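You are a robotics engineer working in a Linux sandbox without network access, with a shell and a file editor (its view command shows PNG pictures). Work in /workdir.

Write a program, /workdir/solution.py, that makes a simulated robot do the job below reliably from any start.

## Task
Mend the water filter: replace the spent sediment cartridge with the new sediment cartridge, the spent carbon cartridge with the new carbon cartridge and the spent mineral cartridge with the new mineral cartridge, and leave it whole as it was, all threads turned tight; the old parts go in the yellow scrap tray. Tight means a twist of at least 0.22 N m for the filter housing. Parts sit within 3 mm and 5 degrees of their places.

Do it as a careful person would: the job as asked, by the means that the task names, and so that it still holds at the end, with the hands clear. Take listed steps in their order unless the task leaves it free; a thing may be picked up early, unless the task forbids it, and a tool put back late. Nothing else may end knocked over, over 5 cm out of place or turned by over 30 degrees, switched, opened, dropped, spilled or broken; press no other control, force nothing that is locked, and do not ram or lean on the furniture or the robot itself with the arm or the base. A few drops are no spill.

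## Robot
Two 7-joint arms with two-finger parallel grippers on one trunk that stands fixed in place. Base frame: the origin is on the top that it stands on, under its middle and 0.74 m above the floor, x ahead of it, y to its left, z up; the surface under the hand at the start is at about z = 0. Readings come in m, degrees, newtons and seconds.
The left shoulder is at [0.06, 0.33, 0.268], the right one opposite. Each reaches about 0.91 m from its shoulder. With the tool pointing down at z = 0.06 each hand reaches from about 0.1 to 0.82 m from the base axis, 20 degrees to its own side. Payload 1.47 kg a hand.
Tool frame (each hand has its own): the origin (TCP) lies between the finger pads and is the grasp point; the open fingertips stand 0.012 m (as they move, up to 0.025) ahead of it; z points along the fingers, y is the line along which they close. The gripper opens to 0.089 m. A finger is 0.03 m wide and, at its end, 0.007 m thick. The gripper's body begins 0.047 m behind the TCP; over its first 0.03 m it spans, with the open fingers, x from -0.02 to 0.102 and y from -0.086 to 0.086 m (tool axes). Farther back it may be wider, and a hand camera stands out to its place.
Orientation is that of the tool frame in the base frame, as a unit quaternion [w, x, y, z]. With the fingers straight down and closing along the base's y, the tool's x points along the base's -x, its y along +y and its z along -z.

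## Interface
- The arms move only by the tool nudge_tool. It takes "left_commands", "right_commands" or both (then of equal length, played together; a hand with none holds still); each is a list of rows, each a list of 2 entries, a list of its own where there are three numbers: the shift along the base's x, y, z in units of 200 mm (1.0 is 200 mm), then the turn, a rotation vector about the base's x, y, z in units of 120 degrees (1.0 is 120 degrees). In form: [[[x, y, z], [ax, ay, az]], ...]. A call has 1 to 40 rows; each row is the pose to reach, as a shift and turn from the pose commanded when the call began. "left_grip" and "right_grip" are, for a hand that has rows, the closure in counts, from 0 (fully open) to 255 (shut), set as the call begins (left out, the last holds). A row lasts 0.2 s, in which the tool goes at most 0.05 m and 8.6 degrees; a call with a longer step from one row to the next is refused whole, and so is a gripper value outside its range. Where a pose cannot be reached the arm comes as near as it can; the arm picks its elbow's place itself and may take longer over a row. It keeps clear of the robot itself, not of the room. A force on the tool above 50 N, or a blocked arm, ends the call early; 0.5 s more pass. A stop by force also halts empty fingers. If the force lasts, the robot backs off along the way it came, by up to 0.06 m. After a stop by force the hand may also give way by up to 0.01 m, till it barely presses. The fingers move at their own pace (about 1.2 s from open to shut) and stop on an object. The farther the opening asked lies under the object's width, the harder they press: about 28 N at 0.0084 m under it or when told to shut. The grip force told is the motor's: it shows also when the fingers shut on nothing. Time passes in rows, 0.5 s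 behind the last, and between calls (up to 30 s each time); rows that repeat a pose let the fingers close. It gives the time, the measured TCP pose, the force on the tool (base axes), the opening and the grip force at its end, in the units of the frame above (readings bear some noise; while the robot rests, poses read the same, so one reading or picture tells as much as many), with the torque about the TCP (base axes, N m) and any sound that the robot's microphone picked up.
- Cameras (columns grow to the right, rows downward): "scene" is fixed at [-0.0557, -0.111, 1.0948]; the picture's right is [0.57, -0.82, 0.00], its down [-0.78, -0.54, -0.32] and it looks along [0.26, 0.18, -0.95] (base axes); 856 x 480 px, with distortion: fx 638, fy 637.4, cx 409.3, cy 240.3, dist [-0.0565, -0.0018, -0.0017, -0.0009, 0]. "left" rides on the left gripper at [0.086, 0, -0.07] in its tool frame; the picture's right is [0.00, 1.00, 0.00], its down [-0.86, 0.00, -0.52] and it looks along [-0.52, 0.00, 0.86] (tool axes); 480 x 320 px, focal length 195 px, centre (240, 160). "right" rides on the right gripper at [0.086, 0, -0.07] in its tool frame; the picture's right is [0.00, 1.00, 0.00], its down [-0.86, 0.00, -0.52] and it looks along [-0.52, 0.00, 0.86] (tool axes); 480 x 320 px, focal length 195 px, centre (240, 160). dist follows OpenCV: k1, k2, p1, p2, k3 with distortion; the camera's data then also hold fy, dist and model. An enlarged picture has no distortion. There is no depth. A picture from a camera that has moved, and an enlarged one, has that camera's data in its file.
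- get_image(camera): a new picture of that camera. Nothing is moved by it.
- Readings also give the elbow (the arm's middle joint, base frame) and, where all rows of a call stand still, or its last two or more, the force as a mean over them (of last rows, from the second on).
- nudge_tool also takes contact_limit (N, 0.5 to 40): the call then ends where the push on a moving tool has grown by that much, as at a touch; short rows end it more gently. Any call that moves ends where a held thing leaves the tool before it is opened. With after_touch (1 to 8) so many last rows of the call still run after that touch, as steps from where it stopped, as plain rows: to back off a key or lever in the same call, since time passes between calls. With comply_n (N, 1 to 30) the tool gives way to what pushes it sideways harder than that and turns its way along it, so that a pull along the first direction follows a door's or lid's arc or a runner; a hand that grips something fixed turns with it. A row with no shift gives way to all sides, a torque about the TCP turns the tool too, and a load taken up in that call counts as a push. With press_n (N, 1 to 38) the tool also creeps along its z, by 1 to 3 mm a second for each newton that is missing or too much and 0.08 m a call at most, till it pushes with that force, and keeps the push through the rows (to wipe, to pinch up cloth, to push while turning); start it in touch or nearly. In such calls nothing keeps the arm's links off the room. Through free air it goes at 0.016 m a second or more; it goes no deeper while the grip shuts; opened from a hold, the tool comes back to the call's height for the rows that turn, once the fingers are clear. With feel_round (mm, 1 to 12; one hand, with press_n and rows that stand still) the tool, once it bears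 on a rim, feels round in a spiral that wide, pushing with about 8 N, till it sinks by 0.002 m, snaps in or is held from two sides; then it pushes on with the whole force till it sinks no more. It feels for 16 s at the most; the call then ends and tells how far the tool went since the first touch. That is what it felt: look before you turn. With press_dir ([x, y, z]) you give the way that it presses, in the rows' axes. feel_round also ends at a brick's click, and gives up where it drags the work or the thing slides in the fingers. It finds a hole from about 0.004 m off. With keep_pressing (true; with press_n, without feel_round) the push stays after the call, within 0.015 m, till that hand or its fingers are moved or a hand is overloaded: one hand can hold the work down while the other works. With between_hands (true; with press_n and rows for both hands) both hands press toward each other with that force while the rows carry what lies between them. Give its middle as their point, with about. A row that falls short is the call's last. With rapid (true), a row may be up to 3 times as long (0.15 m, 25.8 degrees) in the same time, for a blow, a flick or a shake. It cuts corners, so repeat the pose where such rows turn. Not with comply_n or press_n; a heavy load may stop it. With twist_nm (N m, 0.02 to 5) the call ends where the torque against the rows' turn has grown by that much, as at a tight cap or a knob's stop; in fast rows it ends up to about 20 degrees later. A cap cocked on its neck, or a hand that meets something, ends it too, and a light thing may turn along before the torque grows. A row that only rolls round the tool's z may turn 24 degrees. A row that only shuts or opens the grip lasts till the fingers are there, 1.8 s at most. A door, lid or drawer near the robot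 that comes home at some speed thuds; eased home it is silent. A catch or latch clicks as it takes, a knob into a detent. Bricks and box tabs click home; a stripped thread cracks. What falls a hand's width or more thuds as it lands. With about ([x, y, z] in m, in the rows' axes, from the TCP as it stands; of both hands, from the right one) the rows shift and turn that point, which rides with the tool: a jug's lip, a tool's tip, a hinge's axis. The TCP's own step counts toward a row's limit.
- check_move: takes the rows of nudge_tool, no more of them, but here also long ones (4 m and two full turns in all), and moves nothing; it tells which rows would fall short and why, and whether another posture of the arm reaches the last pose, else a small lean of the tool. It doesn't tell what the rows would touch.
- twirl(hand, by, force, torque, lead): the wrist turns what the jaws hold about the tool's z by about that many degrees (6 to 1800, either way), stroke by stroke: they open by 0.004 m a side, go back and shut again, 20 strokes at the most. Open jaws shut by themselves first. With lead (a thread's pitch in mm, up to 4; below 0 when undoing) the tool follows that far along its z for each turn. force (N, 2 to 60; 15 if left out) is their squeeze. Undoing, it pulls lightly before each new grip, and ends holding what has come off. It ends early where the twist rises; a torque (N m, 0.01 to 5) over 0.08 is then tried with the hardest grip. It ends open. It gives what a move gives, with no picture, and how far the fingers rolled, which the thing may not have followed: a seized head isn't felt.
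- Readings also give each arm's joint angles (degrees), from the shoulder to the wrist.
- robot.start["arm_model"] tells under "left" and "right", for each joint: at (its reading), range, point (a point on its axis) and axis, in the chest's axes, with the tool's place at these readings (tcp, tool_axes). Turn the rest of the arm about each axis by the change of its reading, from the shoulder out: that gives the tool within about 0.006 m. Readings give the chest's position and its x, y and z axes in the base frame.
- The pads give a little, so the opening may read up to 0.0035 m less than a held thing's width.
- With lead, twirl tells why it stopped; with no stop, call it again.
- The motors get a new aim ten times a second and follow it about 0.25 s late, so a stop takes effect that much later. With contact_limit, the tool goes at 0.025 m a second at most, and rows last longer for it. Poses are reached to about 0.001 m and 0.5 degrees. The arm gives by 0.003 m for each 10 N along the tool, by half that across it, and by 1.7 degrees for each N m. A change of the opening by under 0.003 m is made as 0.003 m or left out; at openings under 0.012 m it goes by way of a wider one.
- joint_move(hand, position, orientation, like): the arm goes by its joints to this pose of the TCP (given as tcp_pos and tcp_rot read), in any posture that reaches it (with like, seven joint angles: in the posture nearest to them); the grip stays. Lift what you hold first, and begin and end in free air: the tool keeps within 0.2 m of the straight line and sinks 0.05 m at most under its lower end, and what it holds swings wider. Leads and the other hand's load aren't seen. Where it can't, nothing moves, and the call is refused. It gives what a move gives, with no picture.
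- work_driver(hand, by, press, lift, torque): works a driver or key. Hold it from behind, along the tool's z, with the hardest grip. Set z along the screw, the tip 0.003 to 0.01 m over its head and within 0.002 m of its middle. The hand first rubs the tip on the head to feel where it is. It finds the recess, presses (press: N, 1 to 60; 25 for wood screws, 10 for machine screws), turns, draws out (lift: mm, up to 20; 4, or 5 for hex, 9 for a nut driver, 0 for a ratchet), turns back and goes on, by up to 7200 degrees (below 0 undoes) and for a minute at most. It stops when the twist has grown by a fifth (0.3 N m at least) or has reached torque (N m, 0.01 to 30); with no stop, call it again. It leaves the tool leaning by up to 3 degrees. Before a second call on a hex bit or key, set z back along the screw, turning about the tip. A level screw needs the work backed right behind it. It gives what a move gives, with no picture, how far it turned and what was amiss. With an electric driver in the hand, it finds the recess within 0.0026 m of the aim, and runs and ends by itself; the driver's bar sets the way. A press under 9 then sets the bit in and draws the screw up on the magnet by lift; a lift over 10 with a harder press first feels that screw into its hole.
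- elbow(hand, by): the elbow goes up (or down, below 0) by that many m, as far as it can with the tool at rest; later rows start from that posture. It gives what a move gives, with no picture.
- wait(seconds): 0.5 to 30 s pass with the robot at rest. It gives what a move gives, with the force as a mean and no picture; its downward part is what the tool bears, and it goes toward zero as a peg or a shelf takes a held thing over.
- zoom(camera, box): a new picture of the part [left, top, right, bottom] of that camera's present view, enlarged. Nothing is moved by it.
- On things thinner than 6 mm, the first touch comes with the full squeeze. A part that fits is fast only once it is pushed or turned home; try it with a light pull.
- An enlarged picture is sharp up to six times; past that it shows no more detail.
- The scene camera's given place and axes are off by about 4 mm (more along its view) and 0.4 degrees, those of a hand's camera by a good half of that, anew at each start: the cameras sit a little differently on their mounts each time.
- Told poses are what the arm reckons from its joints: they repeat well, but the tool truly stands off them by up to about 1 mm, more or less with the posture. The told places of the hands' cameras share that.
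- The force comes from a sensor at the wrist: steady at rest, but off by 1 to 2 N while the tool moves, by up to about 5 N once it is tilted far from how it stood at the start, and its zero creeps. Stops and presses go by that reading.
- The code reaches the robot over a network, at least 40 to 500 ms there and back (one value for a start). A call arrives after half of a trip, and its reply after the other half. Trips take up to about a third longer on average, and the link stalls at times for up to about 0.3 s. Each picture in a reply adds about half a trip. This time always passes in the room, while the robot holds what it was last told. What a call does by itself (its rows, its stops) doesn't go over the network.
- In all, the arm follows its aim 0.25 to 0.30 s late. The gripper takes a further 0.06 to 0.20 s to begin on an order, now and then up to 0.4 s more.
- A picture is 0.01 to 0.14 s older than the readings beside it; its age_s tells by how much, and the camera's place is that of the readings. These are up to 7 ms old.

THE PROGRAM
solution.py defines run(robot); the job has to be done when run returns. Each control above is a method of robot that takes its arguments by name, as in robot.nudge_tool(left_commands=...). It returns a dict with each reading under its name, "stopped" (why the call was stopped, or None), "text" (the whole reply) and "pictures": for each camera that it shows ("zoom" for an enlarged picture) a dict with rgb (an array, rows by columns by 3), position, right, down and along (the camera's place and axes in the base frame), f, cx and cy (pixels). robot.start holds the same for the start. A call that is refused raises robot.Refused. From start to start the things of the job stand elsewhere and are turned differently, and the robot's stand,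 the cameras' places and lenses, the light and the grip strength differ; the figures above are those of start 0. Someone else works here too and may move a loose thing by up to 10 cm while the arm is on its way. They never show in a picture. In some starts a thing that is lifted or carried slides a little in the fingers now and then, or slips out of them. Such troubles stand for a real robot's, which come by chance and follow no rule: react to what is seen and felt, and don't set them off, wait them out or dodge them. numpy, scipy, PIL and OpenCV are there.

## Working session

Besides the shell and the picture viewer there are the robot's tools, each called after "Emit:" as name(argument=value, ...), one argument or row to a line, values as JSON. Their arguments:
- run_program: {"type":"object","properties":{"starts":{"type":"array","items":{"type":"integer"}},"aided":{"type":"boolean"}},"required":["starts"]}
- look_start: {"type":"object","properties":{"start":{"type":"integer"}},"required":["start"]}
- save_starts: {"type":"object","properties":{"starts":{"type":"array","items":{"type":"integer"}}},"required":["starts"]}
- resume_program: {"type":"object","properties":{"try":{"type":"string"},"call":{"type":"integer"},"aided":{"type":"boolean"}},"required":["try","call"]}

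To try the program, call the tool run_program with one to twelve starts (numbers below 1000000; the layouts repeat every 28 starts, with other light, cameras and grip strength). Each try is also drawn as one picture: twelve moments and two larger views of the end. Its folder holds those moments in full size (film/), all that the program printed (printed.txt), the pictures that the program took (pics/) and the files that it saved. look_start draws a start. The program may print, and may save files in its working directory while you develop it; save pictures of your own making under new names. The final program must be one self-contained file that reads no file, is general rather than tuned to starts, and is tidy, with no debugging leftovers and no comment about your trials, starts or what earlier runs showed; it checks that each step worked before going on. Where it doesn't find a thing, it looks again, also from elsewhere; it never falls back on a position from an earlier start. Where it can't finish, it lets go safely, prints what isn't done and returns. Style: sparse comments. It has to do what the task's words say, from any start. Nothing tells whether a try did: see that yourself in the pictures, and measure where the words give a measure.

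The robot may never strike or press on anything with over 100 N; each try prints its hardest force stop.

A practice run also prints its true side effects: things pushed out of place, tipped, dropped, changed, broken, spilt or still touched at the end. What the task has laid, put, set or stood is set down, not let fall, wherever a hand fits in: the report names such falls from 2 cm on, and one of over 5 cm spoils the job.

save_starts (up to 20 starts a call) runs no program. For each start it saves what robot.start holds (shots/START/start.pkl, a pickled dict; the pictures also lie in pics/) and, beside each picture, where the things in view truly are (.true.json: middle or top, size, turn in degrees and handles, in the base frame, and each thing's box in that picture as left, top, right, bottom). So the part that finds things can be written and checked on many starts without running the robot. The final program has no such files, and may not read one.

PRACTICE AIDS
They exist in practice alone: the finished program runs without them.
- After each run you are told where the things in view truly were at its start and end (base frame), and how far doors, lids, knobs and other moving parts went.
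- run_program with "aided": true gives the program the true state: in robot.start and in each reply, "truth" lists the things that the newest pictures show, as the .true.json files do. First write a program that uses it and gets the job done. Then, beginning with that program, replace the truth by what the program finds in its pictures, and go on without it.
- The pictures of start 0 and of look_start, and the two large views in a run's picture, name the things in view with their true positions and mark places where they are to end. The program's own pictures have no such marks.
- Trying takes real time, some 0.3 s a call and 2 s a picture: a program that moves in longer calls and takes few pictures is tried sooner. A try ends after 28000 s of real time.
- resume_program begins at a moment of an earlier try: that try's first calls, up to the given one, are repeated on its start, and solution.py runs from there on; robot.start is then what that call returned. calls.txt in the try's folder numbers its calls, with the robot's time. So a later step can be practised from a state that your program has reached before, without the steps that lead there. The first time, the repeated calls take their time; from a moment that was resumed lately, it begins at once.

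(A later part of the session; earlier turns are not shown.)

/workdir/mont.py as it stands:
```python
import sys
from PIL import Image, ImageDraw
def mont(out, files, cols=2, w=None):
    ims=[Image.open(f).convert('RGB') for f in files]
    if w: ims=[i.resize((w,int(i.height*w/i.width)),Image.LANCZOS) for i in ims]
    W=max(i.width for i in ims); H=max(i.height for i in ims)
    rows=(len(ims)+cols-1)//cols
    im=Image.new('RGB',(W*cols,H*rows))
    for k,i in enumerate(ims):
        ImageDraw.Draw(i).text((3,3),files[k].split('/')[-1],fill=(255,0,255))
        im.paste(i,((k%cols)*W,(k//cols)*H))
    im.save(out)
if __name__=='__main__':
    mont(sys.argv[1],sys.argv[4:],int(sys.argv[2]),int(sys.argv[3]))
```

```bash
cd /workdir; sed -e 's/ q=\[.*\] stop/ stop/' runs/007_start4/printed.txt | grep -v "0.32, -0.02, 0.091\] -90.0 0" | sed -e "s/'left hand would.*//; s/'truth.*//" | cut -c1-330
```

```text
go: t=253.4 p=[0.3197, 0.1805, 0.1414] e=[  0.2  -0.2 177.6] F=[0.2, 0.0, 0.0] T=[-0.01, 0.03, 0.0] gap=0.0708 gf=0.1 stop=None
go: t=255.4 p=[0.3201, 0.181, 0.1416] e=[  0.2  -0.2 177.7] F=[0.2, 0.0, 0.3] T=[-0.02, 0.05, 0.01] gap=0.0576 gf=27.6 stop=None
     T filter housing [0.32, 0.18, 0.091] 86.0 0 [0.03, 0.152]
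     T filter housing [0.32, 0.08, 0.091] -90.0 0 [0.03, 0.152]
roll 2.0: t=257.0 p=[0.3201, 0.181, 0.1415] e=[  0.2  -0.2 176.3] F=[0.0, -0.6, 0.4] T=[0.01, 0.05, 0.4] gap=0.0576 gf=27.7 stop=None
roll 2.0: t=258.4 p=[0.32, 0.181, 0.1415] e=[  0.2  -0.2 174.2] F=[0.2, -0.7, 0.3] T=[0.02, 0.06, 0.38] gap=0.0576 gf=27.4 stop=None
roll 2.0: t=259.9 p=[0.32, 0.1809, 0.1415] e=[  0.2  -0.2 172.2] F=[0.1, -0.6, 0.2] T=[0.01, 0.04, 0.38] gap=0.0576 gf=27.6 stop=None
roll 2.0: t=261.3 p=[0.32, 0.1809, 0.1415] e=[  0.3  -0.3 170.9] F=[0.4, -0.9, 0.3] T=[0.03, 0.1, 0.71] gap=0.0576 gf=27.3 stop=None
roll 2.0: t=262.8 p=[0.3202, 0.1808, 0.1415] e=[  0.   -0.5 169.1] F=[0.5, -1.4, 0.4] T=[0.07, 0.1, 0.87] gap=0.0576 gf=27.2 stop=None
roll 2.0: t=264.2 p=[0.3202, 0.1807, 0.1414] e=[  0.1  -0.2 166.9] F=[1.0, -1.5, 0.1] T=[0.12, 0.07, 0.8] gap=0.0576 gf=27.2 stop=None
roll 2.0: t=265.6 p=[0.3202, 0.1806, 0.1414] e=[  0.1  -0.2 164.9] F=[0.5, -1.3, 0.3] T=[0.07, 0.08, 0.76] gap=0.0576 gf=26.7 stop=None
roll 2.0: t=267.1 p=[0.3203, 0.1805, 0.1414] e=[  0.1  -0.3 162.8] F=[0.3, -1.1, 0.3] T=[0.05, 0.07, 0.55] gap=0.0572 gf=26.3 stop=None
     T filter housing [0.32, 0.18, 0.091] 80.0 0 [0.03, 0.152]
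     T filter housing [0.32, 0.08, 0.091] -90.0 0 [0.03, 0.152]
roll -2.0: t=268.7 p=[0.3202, 0.1805, 0.1415] e=[  0.1  -0.3 162.9] F=[3.1, -1.3, 0.1] T=[0.03, 0.09, -0.16] gap=0.0572 gf=26.0 stop=None
roll -2.0: t=270.1 p=[0.3202, 0.1805, 0.1415] e=[  0.   -0.3 164.5] F=[3.5, -0.9, 0.2] T=[0.0, 0.1, -0.39] gap=0.0572 gf=26.6 stop=None
roll -2.0: t=271.6 p=[0.3202, 0.1806, 0.1415] e=[  0.   -0.3 166.8] F=[3.4, -0.8, 0.1] T=[0.01, 0.09, -0.39] gap=0.0572 gf=25.8 stop=None
roll -2.0: t=273.0 p=[0.3203, 0.1806, 0.1415] e=[ -0.1  -0.2 168.8] F=[0.7, 0.4, 0.3] T=[0.02, 0.05, -0.37] gap=0.0572 gf=26.8 stop=None
roll -2.0: t=274.4 p=[0.3203, 0.1807, 0.1415] e=[ -0.1  -0.2 170.8] F=[0.5, 0.8, 0.4] T=[-0.01, 0.05, -0.34] gap=0.0572 gf=26.6 stop=None
roll -2.0: t=275.9 p=[0.3203, 0.1807, 0.1415] e=[ -0.1  -0.4 172.8] F=[0.3, 0.5, 0.3] T=[0.03, 0.03, -0.32] gap=0.0572 gf=26.3 stop=None
roll -2.0: t=277.3 p=[0.3203, 0.1808, 0.1415] e=[ -0.1  -0.3 174.8] F=[0.2, 0.5, 0.4] T=[0.01, 0.04, -0.28] gap=0.0572 gf=26.7 stop=None
roll -2.0: t=278.8 p=[0.3203, 0.1809, 0.1416] e=[ -0.1  -0.2 177.3] F=[0.0, 0.5, 0.2] T=[0.01, 0.02, -0.25] gap=0.0572 gf=25.8 stop=None
roll -2.0: t=280.2 p=[0.3203, 0.1809, 0.1416] e=[ -0.1  -0.2 179.1] F=[0.0, 0.3, 0.2] T=[0.01, 0.01, -0.22] gap=0.0572 gf=26.2 stop=None
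roll -2.0: t=281.6 p=[0.3203, 0.181, 0.1416] e=[  -0.1   -0.2 -179.1] F=[0.2, 0.5, 0.2] T=[0.02, 0.04, -0.19] gap=0.0572 gf=26.4 stop=None
roll -2.0: t=283.1 p=[0.3203, 0.181, 0.1416] e=[  -0.1   -0.2 -176.6] F=[0.4, 0.7, 0.2] T=[-0.01, 0.07, -0.16] gap=0.0572 gf=26.2 stop=None
roll -2.0: t=284.5 p=[0.3203, 0.1811, 0.1416] e=[  -0.1   -0.2 -174.8] F=[0.3, 0.5, 0.3] T=[0.0, 0.04, -0.12] gap=0.0572 gf=26.4 stop=None
roll -2.0: t=286.0 p=[0.3203, 0.1811, 0.1417] e=[  -0.1   -0.2 -172.8] F=[0.1, 0.2, 0.2] T=[0.02, 0.03, -0.09] gap=0.0572 gf=27.0 stop=None
roll -2.0: t=287.4 p=[0.3203, 0.1812, 0.1417] e=[  -0.1   -0.2 -170.9] F=[0.1, 0.3, 0.0] T=[0.01, 0.05, -0.06] gap=0.0572 gf=26.3 stop=None
roll -2.0: t=288.9 p=[0.3202, 0.1812, 0.1417] e=[  -0.3   -0.2 -168.6] F=[1.7, 2.9, 0.1] T=[0.01, 0.01, -0.05] gap=0.0572 gf=26.3 stop=None
roll -2.0: t=290.3 p=[0.3202, 0.1812, 0.1417] e=[  -0.1   -0.2 -166.6] F=[2.1, 3.2, 0.0] T=[-0.01, 0.04, -0.03] gap=0.0572 gf=26.2 stop=None
     T filter housing [0.32, 0.18, 0.091] 111.0 0 [0.03, 0.152]
     T filter housing [0.32, 0.08, 0.091] -90.0 0 [0.03, 0.152]
roll -10.0: t=292.7 p=[0.3201, 0.1816, 0.1416] e=[  -0.2   -0.2 -156.8] F=[1.8, 3.1, 0.4] T=[0.22, -0.09, -0.04] gap=0.0572 gf=26.9 stop=None
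roll -10.0: t=294.9 p=[0.32, 0.1819, 0.1417] e=[  -0.1   -0.2 -146.8] F=[2.4, 2.7, 0.3] T=[0.4, 0.19, -0.05] gap=0.0572 gf=26.0 stop=None
roll -10.0: t=297.1 p=[0.3198, 0.182, 0.1418] e=[  -0.1   -0.1 -136.6] F=[-1.2, 5.0, 3.9] T=[0.12, 0.29, -0.04] gap=0.0572 gf=27.1 stop=None
     T filter housing [0.32, 0.18, 0.092] 141.0 0 [0.031, 0.153]
     T filter housing [0.32, 0.08, 0.091] -90.0 0 [0.03, 0.152]
roll 10.0: t=299.5 p=[0.3199, 0.1818, 0.1417] e=[  -0.2   -0.2 -146.1] F=[1.5, 3.3, 2.5] T=[0.18, 0.3, 0.04] gap=0.0572 gf=26.5 stop=None
roll 10.0: t=301.8 p=[0.3201, 0.1816, 0.1416] e=[  -0.2   -0.1 -156.2] F=[2.0, 3.0, 0.0] T=[0.03, 0.03, 0.04] gap=0.0572 gf=25.8 stop=None
roll 10.0: t=304.0 p=[0.3202, 0.1813, 0.1415] e=[  -0.1   -0.2 -166. ] F=[2.0, 3.0, 0.0] T=[-0.05, 0.03, 0.05] gap=0.0572 gf=25.9 stop=None
roll 2.0: t=305.5 p=[0.3202, 0.1813, 0.1415] e=[  -0.1   -0.2 -168.2] F=[1.9, 2.8, -0.1] T=[0.02, 0.02, 0.05] gap=0.0572 gf=26.1 stop=None
roll 2.0: t=306.9 p=[0.3202, 0.1813, 0.1415] e=[  -0.1   -0.2 -170.2] F=[0.0, 0.3, -0.2] T=[-0.04, -0.01, 0.05] gap=0.0572 gf=25.7 stop=None
roll 2.0: t=308.4 p=[0.3202, 0.1812, 0.1415] e=[  -0.1   -0.2 -172.1] F=[0.1, -0.2, 0.0] T=[0.0, 0.02, 0.09] gap=0.0572 gf=26.0 stop=None
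roll 2.0: t=309.8 p=[0.3202, 0.1812, 0.1415] e=[  -0.1   -0.2 -174. ] F=[0.0, -0.2, 0.1] T=[-0.01, 0.02, 0.12] gap=0.0572 gf=26.3 stop=None
roll 2.0: t=311.2 p=[0.3202, 0.1811, 0.1415] e=[  -0.1   -0.2 -176.3] F=[-0.2, -0.4, 0.0] T=[0.0, -0.01, 0.14] gap=0.0572 gf=26.2 stop=None
roll 2.0: t=312.7 p=[0.3202, 0.1811, 0.1415] e=[  -0.    -0.2 -178.2] F=[0.0, -0.5, 0.0] T=[0.01, 0.01, 0.19] gap=0.0572 gf=26.4 stop=None
roll 2.0: t=314.1 p=[0.3203, 0.1809, 0.1417] e=[  0.   -0.2 179.9] F=[0.1, -0.2, 0.1] T=[-0.03, 0.03, 0.22] gap=0.0572 gf=25.9 stop=None
roll 2.0: t=315.6 p=[0.3203, 0.1809, 0.1416] e=[  0.   -0.2 178.2] F=[-0.1, -0.2, 0.4] T=[-0.02, 0.01, 0.25] gap=0.0572 gf=26.3 stop=None
roll 2.0: t=317.0 p=[0.3203, 0.1808, 0.1416] e=[  0.   -0.3 176. ] F=[0.0, -0.3, 0.3] T=[-0.01, 0.03, 0.28] gap=0.0572 gf=26.3 stop=None
roll 2.0: t=318.4 p=[0.3203, 0.1808, 0.1416] e=[  0.   -0.3 173.9] F=[-0.1, -0.4, 0.1] T=[0.0, 0.01, 0.31] gap=0.0572 gf=26.4 stop=None
roll 2.0: t=319.9 p=[0.3203, 0.1807, 0.1416] e=[  0.   -0.3 172.1] F=[-0.2, -0.1, 0.2] T=[-0.05, 0.0, 0.35] gap=0.0572 gf=25.9 stop=None
roll 2.0: t=321.3 p=[0.3203, 0.1807, 0.1416] e=[  0.   -0.3 170.1] F=[-0.3, -0.4, 0.0] T=[-0.03, 0.0, 0.36] gap=0.0572 gf=26.2 stop=None
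     T filter housing [0.32, 0.18, 0.091] 88.0 0 [0.03, 0.152]
     T filter housing [0.32, 0.08, 0.091] -90.0 0 [0.03, 0.152]
go: t=322.9 p=[0.3203, 0.1807, 0.1415] e=[  0.   -0.3 169.6] F=[-0.2, 0.3, -0.2] T=[-0.03, -0.02, 0.01] gap=0.0888 gf=0.1 stop=None
go: t=324.1 p=[0.3195, 0.1803, 0.2496] e=[  0.1  -0.1 169.7] F=[-0.2, 0.1, 0.3] T=[0.0, -0.01, 0.0] gap=0.0888 gf=0.1 stop=None
go: t=325.5 p=[0.3198, 0.0791, 0.2507] e=[ -0.1  -0.4 169.8] F=[0.0, 0.1, -0.1] T=[0.0, 0.01, 0.0] gap=0.0888 gf=0.0 stop=None
go: t=327.4 p=[0.3196, 0.0821, 0.1399] e=[  0.   -0.3 169.6] F=[-0.1, 0.0, 0.2] T=[0.01, -0.01, 0.0] gap=0.0888 gf=0.1 stop=None
go: t=328.2 p=[0.3201, 0.0804, 0.1413] e=[  0.   -0.2 169.6] F=[0.1, 0.2, 0.2] T=[-0.02, 0.02, 0.0] gap=0.0888 gf=0.0 stop=None
go: t=330.5 p=[0.3202, 0.0809, 0.1415] e=[ -0.1  -0.4 169.6] F=[0.1, 0.5, 0.3] T=[0.01, 0.03, 0.01] gap=0.0568 gf=27.7 stop=None
roll -2.0: t=331.9 p=[0.3202, 0.0809, 0.1415] e=[ -0.1  -0.2 171.1] F=[0.1, 0.7, 0.3] T=[0.02, 0.02, -0.4] gap=0.0568 gf=27.4 stop=None
roll -2.0: t=333.4 p=[0.3203, 0.081, 0.1415] e=[ -0.1  -0.2 172.9] F=[0.0, 0.8, 0.2] T=[-0.01, 0.02, -0.36] gap=0.0568 gf=27.4 stop=None
roll -2.0: t=334.8 p=[0.3203, 0.081, 0.1416] e=[ -0.1  -0.2 174.8] F=[0.0, 0.7, 0.3] T=[0.01, 0.02, -0.37] gap=0.0568 gf=27.4 stop=None
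roll -2.0: t=336.2 p=[0.3203, 0.081, 0.1416] e=[ -0.1  -0.1 176.7] F=[-0.2, 0.8, 0.4] T=[0.0, -0.01, -0.36] gap=0.0568 gf=27.8 stop=None
roll -2.0: t=337.7 p=[0.3203, 0.0811, 0.1416] e=[ -0.1  -0.2 178.9] F=[0.0, 1.4, 0.4] T=[-0.06, 0.01, -0.3] gap=0.0568 gf=27.2 stop=None
roll -2.0: t=339.1 p=[0.3203, 0.0811, 0.1416] e=[  -0.1   -0.2 -179. ] F=[-1.2, 4.8, 1.6] T=[-0.04, -0.03, -0.31] gap=0.0568 gf=27.9 stop=None
roll -2.0: t=340.6 p=[0.3203, 0.0811, 0.1416] e=[  -0.1   -0.2 -176.7] F=[-1.4, 4.6, 1.8] T=[0.01, -0.04, -0.28] gap=0.0568 gf=27.6 stop=None
roll -2.0: t=342.0 p=[0.3203, 0.0812, 0.1417] e=[  -0.1   -0.2 -175. ] F=[-1.2, 4.0, 1.6] T=[0.2, -0.13, -0.25] gap=0.0568 gf=27.5 stop=None
roll -2.0: t=343.4 p=[0.3203, 0.0812, 0.1417] e=[  -0.1   -0.2 -173. ] F=[-1.6, 3.8, 1.7] T=[0.19, -0.14, -0.22] gap=0.0568 gf=27.8 stop=None
roll -2.0: t=344.9 p=[0.3203, 0.0813, 0.1417] e=[  -0.1   -0.2 -170.9] F=[-1.7, 3.7, 1.6] T=[0.19, -0.14, -0.18] gap=0.0568 gf=27.2 stop=None
roll -2.0: t=346.3 p=[0.3203, 0.0813, 0.1417] e=[  -0.1   -0.2 -168.7] F=[-1.5, 4.2, 1.8] T=[-0.01, -0.01, -0.15] gap=0.0568 gf=27.2 stop=None
roll -2.0: t=347.8 p=[0.3203, 0.0813, 0.1417] e=[  -0.3   -0.2 -166.7] F=[-1.2, 3.9, 1.6] T=[0.22, -0.15, -0.13] gap=0.0568 gf=27.3 stop=None
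     T filter housing [0.32, 0.18, 0.091] 88.0 0 [0.03, 0.152]
     T filter housing [0.32, 0.08, 0.091] -66.0 0 [0.03, 0.152]
go: t=350.2 p=[0.3202, 0.0814, 0.1417] e=[  -0.1   -0.2 -166.7] F=[0.2, 0.1, 0.0] T=[0.01, 0.04, 0.01] gap=0.0888 gf=0.1 stop=None
go: t=351.6 p=[0.3202, 0.0791, 0.2993] e=[  -0.    -0.1 -166.7] F=[0.3, 0.1, 0.1] T=[0.0, 0.05, 0.01] gap=0.0888 gf=0.1 stop=None
[0.207, 0.341] {'stopped': None, 'text': 'every row is in reach', 'every row is in reach': '', 
[0.156, 0.258] {'stopped': None, 'text': "left hand would fall short: row 2, 3 (row 2: the arm would meet the robot's body; short by 0.023 m and 0.0 degrees; no clear posture reaches the last pose from here; it does with the tool turned by [29.0, 7.0, 0.0] degrees about the base axes)", 
[0.025, 0.115] {'stopped': None, 'text': 'every row is in reach', 'every row is in reach': '', 
[0.076, 0.197] {'stopped': None, 'text': "left hand would fall short: row 2, 3 (row 2: the arm would meet the robot's body; short by 0.05 m and 0.0 degrees; no clear posture reaches the last pose from here; it does with the tool turned by [15.0, 4.0, 0.0] degrees about the base axes)", 
[0.32, -0.32] {'stopped': None, 'text': 
[0.32, -0.4] {'stopped': None, 'text': 
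```

```bash
cd /workdir; python3 mont.py pics/a.png 3 660 $(for s in 8 9 10 11 12 13 14 15 16 17 18 19; do echo shots/$s/pics/000_scene.png; done); python3 mont.py pics/b.png 4 480 $(for s in 0 1 2 3 5 7 9 13 16 22; do echo shots/$s/pics/000_left.png shots/$s/pics/000_right.png; done)
```

```text
(no output)
```

View /workdir/pics/a.png

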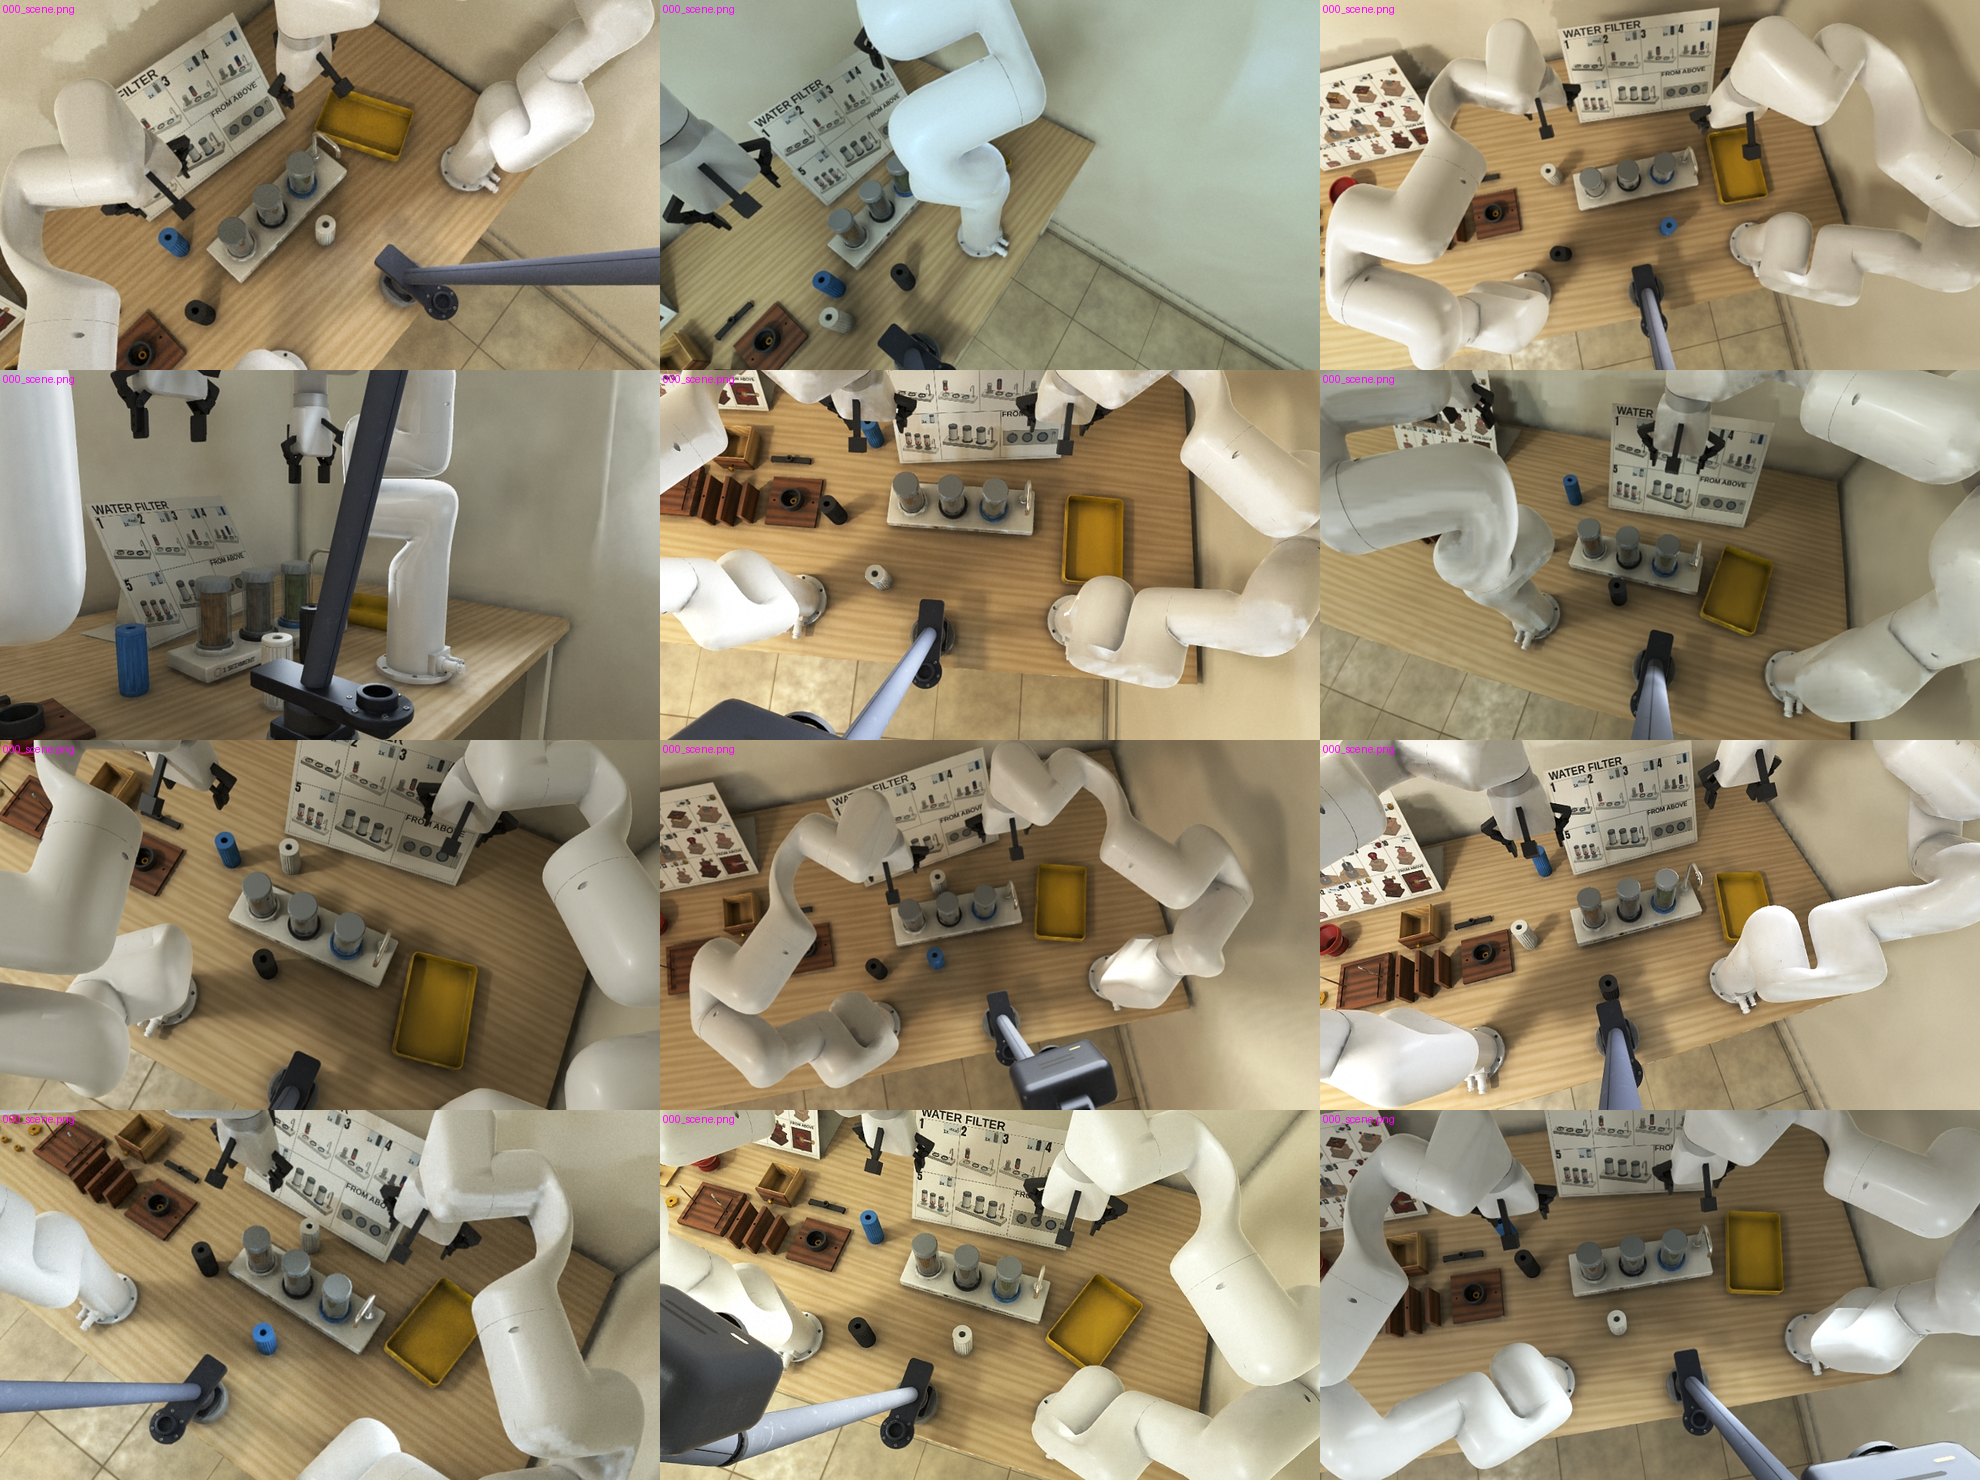

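View /workdir/pics/b.png

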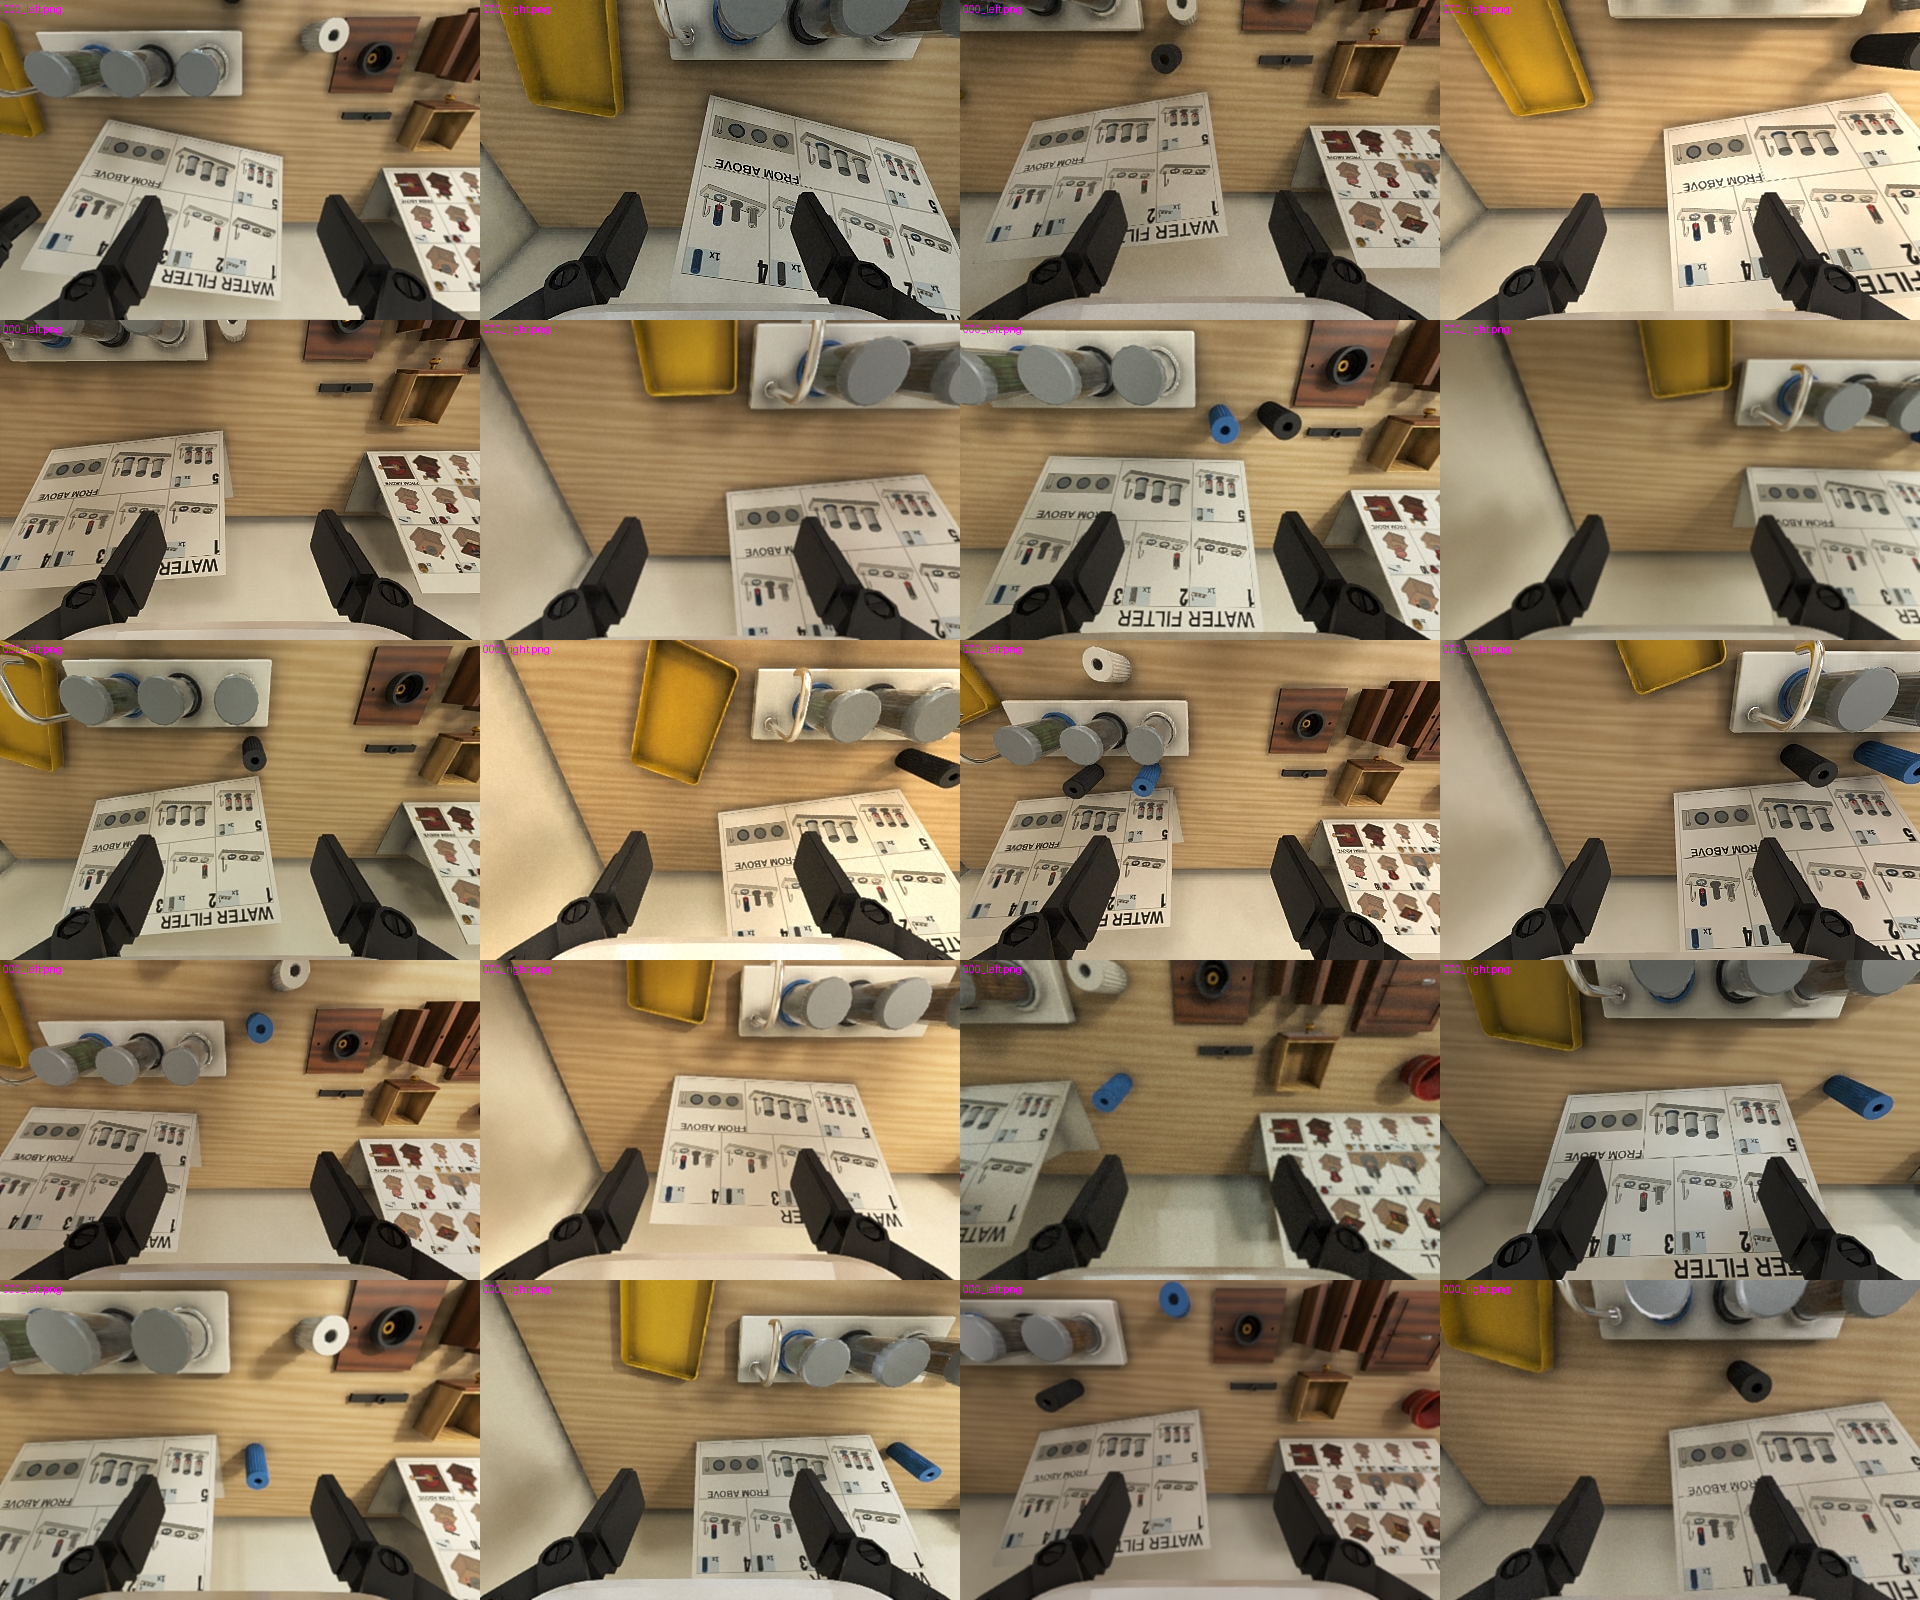

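```bash
cd /workdir; cat > vis_util.py <<'EOF'
import json, numpy as np, cv2
from PIL import Image
def load(path):
    c=json.load(open(path.replace('.png','.json')))
    for k in ('position','right','down','along'): c[k]=np.array(c[k],float)
    c['rgb']=np.array(Image.open(path).convert('RGB'))
    return c
def ray(c,u,v):
    if 'dist' in c:
        K=np.array([[c['f'],0,c['cx']],[0,c.get('fy',c['f']),c['cy']],[0,0,1]])
        x,y=cv2.undistortPoints(np.array([[[u,v]]],float),K,np.array(c['dist'],float))[0,0]
    else: x,y=(u-c['cx'])/c['f'],(v-c['cy'])/c['f']
    return c['along']+x*c['right']+y*c['down']
def onz(c,u,v,z):
    d=ray(c,u,v); return c['position']+d*(z-c['position'][2])/d[2]
def proj(c,P):
    P=np.asarray(P,float)-c['position']
    z=P@c['along']; x=P@c['right']/z; y=P@c['down']/z
    if 'dist' in c:
        k1,k2,p1,p2,k3=c['dist']; r2=x*x+y*y; g=1+k1*r2+k2*r2*r2+k3*r2**3
        x,y=x*g+2*p1*x*y+p2*(r2+2*x*x),y*g+p1*(r2+2*y*y)+2*p2*x*y
    return np.stack([c['cx']+c['f']*x,c['cy']+c.get('fy',c['f'])*y],-1)
def tri(obs):
    A=np.zeros((3,3));b=np.zeros(3)
    for c,u,v in obs:
        d=ray(c,u,v);d/=np.linalg.norm(d);M=np.eye(3)-np.outer(d,d);A+=M;b+=M@c['position']
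    return np.linalg.solve(A,b)
EOF
python3 -c "
from vis_util import *
np.set_printoptions(precision=3,suppress=True)
z=load('runs/003_start4/pics/002_zoom.png'); l=load('runs/003_start4/pics/015_zoom.png'); m=load('runs/003_start4/pics/011_left.png')
print('tap base',tri([(z,599,122),(l,(1413-1200)*.8,(425-400)*.8)]))
print('tap bend',tri([(z,607,57),(l,(1378-1200)*.8,(565-400)*.8)]))
print('tap spout',tri([(z,664,153),(l,(1340-1200)*.8,(421-400)*.8)]))
print('base corners',[onz(z,*p,0.03) for p in [(170,335),(247,470),(690,203)]])
c=load('shots/2/pics/000_scene.png'); print('corner2',onz(c,668,184,0),onz(c,488,5,0))
c=load('shots/3/pics/000_scene.png'); print('corner3',onz(c,1472-856,706-480,0),onz(c,1290-856,560-480,0))
c=load('shots/4/pics/000_scene.png'); print('corner4',onz(c,742,277,0),onz(c,470,0,0),onz(c,130,172,0))
print('mast plate',[onz(c,*p,0.09) for p in [(468,367),(494,354),(530,465),(505,402)]])
c=load('shots/11/pics/000_scene.png'); print(c['position'])
c2=load('shots/12/pics/000_scene.png')
"
python3 -c "
from PIL import Image
a=Image.open('shots/11/pics/000_scene.png').resize((1712,960),Image.LANCZOS); a.save('pics/a.png')"
```

```text
tap base [ 0.35  -0.096  0.02 ]
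tap bend [ 0.34  -0.093  0.156]
tap spout [ 0.275 -0.093  0.126]
base corners [array([0.371, 0.24 , 0.03 ]), array([0.261, 0.239, 0.03 ]), array([ 0.261, -0.116,  0.03 ])]
corner2 [-0.06  -0.824  0.   ] [ 0.668 -0.895  0.   ]
corner3 [-0.062 -0.826  0.   ] [ 0.726 -0.901  0.   ]
corner4 [-0.066 -0.537  0.   ] [ 0.767 -0.469  0.   ] [0.77  0.371 0.   ]
mast plate [array([0.072, 0.02 , 0.09 ]), array([ 0.067, -0.028,  0.09 ]), array([-0.107,  0.023,  0.09 ]), array([-0.007,  0.001,  0.09 ])]
[-0.315  0.372  0.323]
```

View /workdir/pics/a.png

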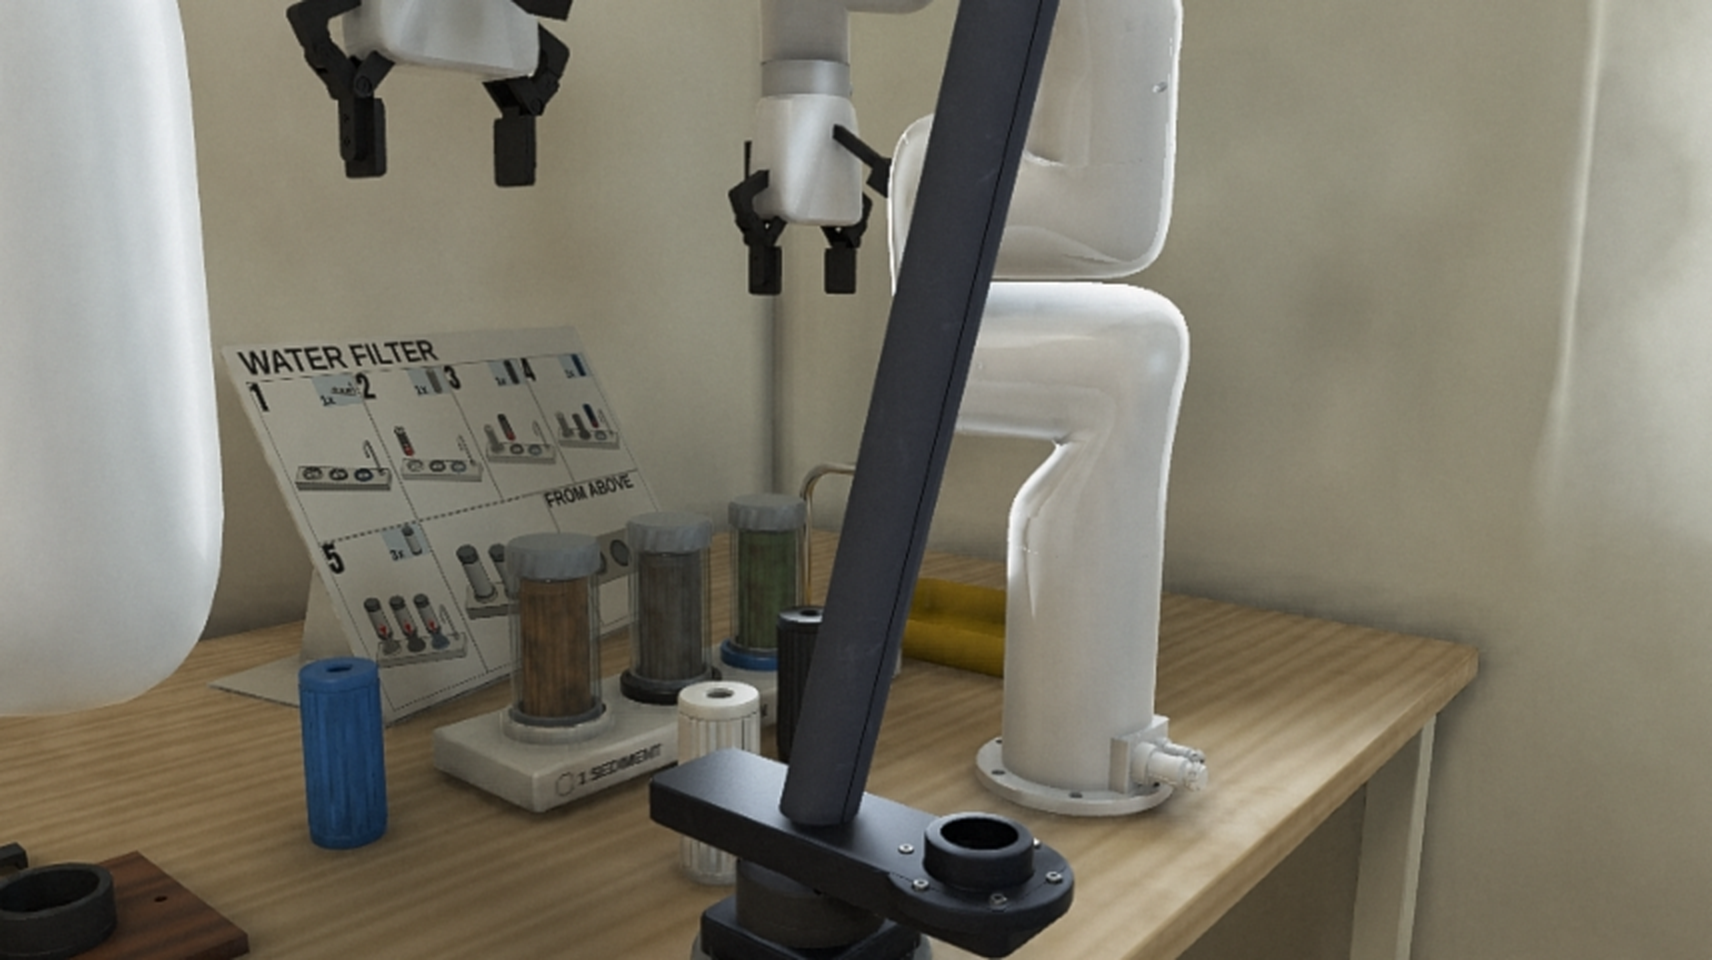

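```bash
cd /workdir; python3 -c "
from vis_util import *
import pickle
np.set_printoptions(precision=3,suppress=True)
c=load('shots/4/pics/000_scene.png'); print('floor/wall 4',onz(c,630,338,-0.74),onz(c,735,465,-0.74))
c=load('shots/2/pics/000_scene.png'); print('floor/wall 2',onz(c,560,285,-0.74),onz(c,750,470,-0.74))
c=load('shots/3/pics/000_scene.png'); print('floor/wall 3',onz(c,1400-856,805-480,-0.74),onz(c,1620-856,955-480,-0.74))
for s in range(28):
    d=pickle.load(open(f'shots/{s}/start.pkl','rb')); print(s,d['right_tcp_pos'],d['right_elbow'],d['right_joint angles'],d['left_elbow'],d['left_joint angles'])
"; python3 mont.py pics/a.png 3 660 $(for s in 20 21 22 23 24 25 26 27 1; do echo shots/$s/pics/000_scene.png; done)
```

```text
floor/wall 4 [-0.072 -0.593 -0.74 ] [-0.542 -0.619 -0.74 ]
floor/wall 2 [-0.057 -0.818 -0.74 ] [-0.963 -0.889 -0.74 ]
floor/wall 3 [-0.094 -0.843 -0.74 ] [-1.064 -1.001 -0.74 ]
0 [0.4388, -0.1467, 0.2821] [0.095, -0.3991, 0.5561] [84.7, -19.1, -51.8, 119.3, -15.5, 73.3, -141.0] [0.0421, 0.4099, 0.554] [63.0, -24.9, -23.7, 116.3, -9.8, 86.7, -138.2]
1 [0.3905, 0.0288, 0.3039] [0.1099, -0.293, 0.559] [-8.8, 3.1, 57.6, 102.4, -2.7, 76.0, -130.6] [0.0141, 0.2002, 0.5318] [-58.9, -35.9, 31.8, 118.4, 18.0, 93.1, 148.8]
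2 [0.397, -0.4699, 0.2928] [0.038, -0.2389, 0.551] [-59.7, -26.3, 30.6, 127.7, 13.5, 75.8, 144.9] [0.142, 0.2691, 0.5479] [32.3, 10.0, 8.2, 80.4, -1.4, 89.7, -139.6]
3 [0.3577, -0.5315, 0.3361] [0.029, -0.2601, 0.5561] [-54.9, -24.3, 16.5, 121.8, 6.8, 81.8, 139.2] [0.111, 0.2729, 0.5559] [45.3, 4.8, 4.3, 95.7, -0.4, 79.5, -130.3]
4 [0.5256, -0.0575, 0.3427] [0.1731, -0.2931, 0.5412] [5.3, 14.3, 29.9, 82.2, -7.1, 85.4, -144.9] [0.0051, 0.507, 0.5011] [63.3, -46.5, -35.1, 126.9, -24.9, 93.8, -144.2]
5 [0.3703, -0.2775, 0.3247] [0.03, -0.5209, 0.495] [70.9, -47.8, -40.1, 128.5, -28.6, 91.5, -139.4] [0.046, 0.3398, 0.565] [37.1, -13.5, 0.3, 108.3, 0.1, 85.2, -142.6]
6 [0.3476, -0.1809, 0.3615] [0.0231, -0.448, 0.539] [62.4, -33.4, -24.4, 122.0, -13.2, 89.0, -138.2] [0.014, 0.419, 0.548] [53.3, -29.2, -18.4, 125.6, -8.9, 82.4, -141.7]
7 [0.392, -0.5067, 0.2983] [0.0509, -0.25, 0.5551] [-64.4, -23.6, 30.3, 125.0, 12.0, 76.0, 140.8] [0.0701, 0.302, 0.5642] [35.9, -4.9, 18.0, 96.9, 1.4, 87.8, -126.2]
8 [0.3779, -0.1024, 0.2916] [0.0471, -0.3718, 0.5619] [53.5, -17.8, -15.7, 123.9, -5.0, 73.3, -140.1] [0.0641, 0.4801, 0.5251] [77.2, -36.7, -44.6, 123.5, -25.0, 85.0, -138.8]
9 [0.4022, -0.4584, 0.3667] [0.0431, -0.2371, 0.5501] [-62.7, -26.3, 31.8, 114.9, 13.5, 87.9, 145.9] [0.07, 0.311, 0.5649] [48.0, -6.2, 5.8, 99.5, 0.6, 86.7, -126.3]
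10 [0.3179, -0.229, 0.3768] [0.0001, -0.4871, 0.5139] [61.8, -43.5, -24.0, 124.7, -16.3, 96.0, -137.9] [0.088, 0.316, 0.5638] [23.1, -4.0, 2.4, 112.9, 0.2, 71.2, -154.5]
11 [0.4094, -0.463, 0.3139] [0.0481, -0.236, 0.55] [-64.2, -26.1, 35.0, 122.8, 14.9, 79.4, 145.2] [0.0781, 0.2989, 0.5639] [46.2, -3.3, 9.2, 95.2, 0.6, 87.9, -124.6]
12 [0.4031, -0.2276, 0.2974] [0.064, -0.486, 0.5219] [77.2, -37.9, -45.9, 127.1, -26.5, 82.1, -138.1] [0.0292, 0.369, 0.562] [43.6, -19.5, -7.9, 122.5, -2.7, 77.0, -143.3]
13 [0.3885, 0.0478, 0.2987] [0.1092, -0.275, 0.5559] [44.5, 4.2, 4.7, 100.4, -0.4, 75.4, -130.7] [0.0479, 0.2531, 0.555] [-63.6, -23.6, 26.5, 119.7, 10.4, 81.8, 139.5]
14 [0.5244, -0.0713, 0.2751] [0.1641, -0.299, 0.5451] [3.1, 12.0, 29.1, 96.0, -6.1, 73.6, -146.6] [-0.0291, 0.216, 0.5281] [-42.3, -37.7, 27.7, 129.1, 16.6, 85.4, 158.9]
15 [0.3851, -0.0708, 0.3753] [0.055, -0.335, 0.5662] [39.1, -11.5, -0.4, 105.0, -0.1, 86.5, -141.4] [0.022, 0.4501, 0.5378] [62.6, -34.0, -24.4, 121.1, -13.3, 90.4, -138.1]
16 [0.3564, -0.3576, 0.3409] [0.026, -0.5712, 0.4389] [73.7, -62.3, -41.7, 126.0, -37.6, 105.2, -140.2] [0.057, 0.3271, 0.566] [34.7, -10.2, 4.7, 117.1, 0.8, 73.1, -140.9]
17 [0.4046, -0.2237, 0.3334] [0.065, -0.4761, 0.5268] [77.5, -36.0, -43.9, 120.9, -24.1, 86.9, -139.2] [0.042, 0.3681, 0.5631] [49.8, -17.8, -12.5, 123.8, -4.0, 73.6, -141.0]
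18 [0.3332, -0.206, 0.3699] [0.0131, -0.47, 0.5258] [62.7, -38.7, -24.8, 123.4, -15.2, 92.6, -137.7] [0.0501, 0.354, 0.565] [39.4, -14.3, -14.1, 122.6, -3.6, 71.3, -153.1]
19 [0.3877, -0.0577, 0.2808] [0.058, -0.327, 0.5661] [35.7, -10.1, 3.7, 119.0, 0.7, 71.0, -140.9] [0.0012, 0.5141, 0.4941] [63.0, -48.3, -37.0, 132.1, -26.5, 89.7, -143.3]
20 [0.3902, -0.0329, 0.3071] [0.0707, -0.3159, 0.5648] [37.1, -6.9, 4.5, 111.5, 0.6, 75.4, -138.5] [0.019, 0.4772, 0.5243] [60.0, -37.1, -46.2, 131.1, -26.6, 77.9, -153.8]
21 [0.4492, -0.1104, 0.2748] [0.08, -0.319, 0.5649] [29.9, -5.8, -0.5, 115.6, -0.1, 70.2, -150.6] [0.055, 0.5411, 0.4781] [78.5, -51.9, -45.1, 130.9, -33.9, 90.9, -134.0]
22 [0.3889, 0.0471, 0.2941] [0.11, -0.2759, 0.5571] [44.0, 4.1, 5.1, 101.2, -0.4, 74.7, -130.8] [-0.0141, 0.2242, 0.536] [-48.5, -35.5, 16.4, 121.5, 9.5, 92.7, 145.5]
23 [0.4295, -0.1726, 0.2755] [0.0879, -0.428, 0.548] [82.4, -25.0, -50.6, 123.7, -19.9, 73.7, -139.7] [0.0321, 0.4211, 0.55] [60.8, -27.5, -22.6, 118.7, -10.3, 87.0, -139.0]
24 [0.4369, -0.415, 0.2955] [0.051, -0.2331, 0.5489] [-63.3, -25.4, 42.0, 123.4, 17.1, 76.7, 151.8] [0.131, 0.281, 0.5532] [28.0, 6.8, 11.1, 91.2, -1.4, 82.2, -140.7]
25 [0.3497, -0.5095, 0.3821] [0.027, -0.2439, 0.551] [-58.1, -27.5, 19.0, 116.0, 8.6, 90.2, 138.9] [0.1171, 0.2619, 0.5521] [48.3, 7.3, 2.9, 93.0, -0.4, 79.8, -128.9]
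26 [0.4621, -0.0171, 0.3134] [0.1279, -0.2829, 0.554] [27.4, 6.1, 11.1, 95.7, -1.1, 78.4, -141.2] [0.0332, 0.5189, 0.4969] [72.3, -47.6, -36.9, 119.1, -26.8, 100.7, -140.1]
27 [0.3715, -0.3949, 0.2986] [-0.0139, -0.2128, 0.532] [-47.8, -36.4, 27.2, 133.6, 16.0, 80.2, 151.6] [0.172, 0.2362, 0.527] [35.2, 19.5, 14.0, 81.2, -4.7, 79.8, -130.7]
```

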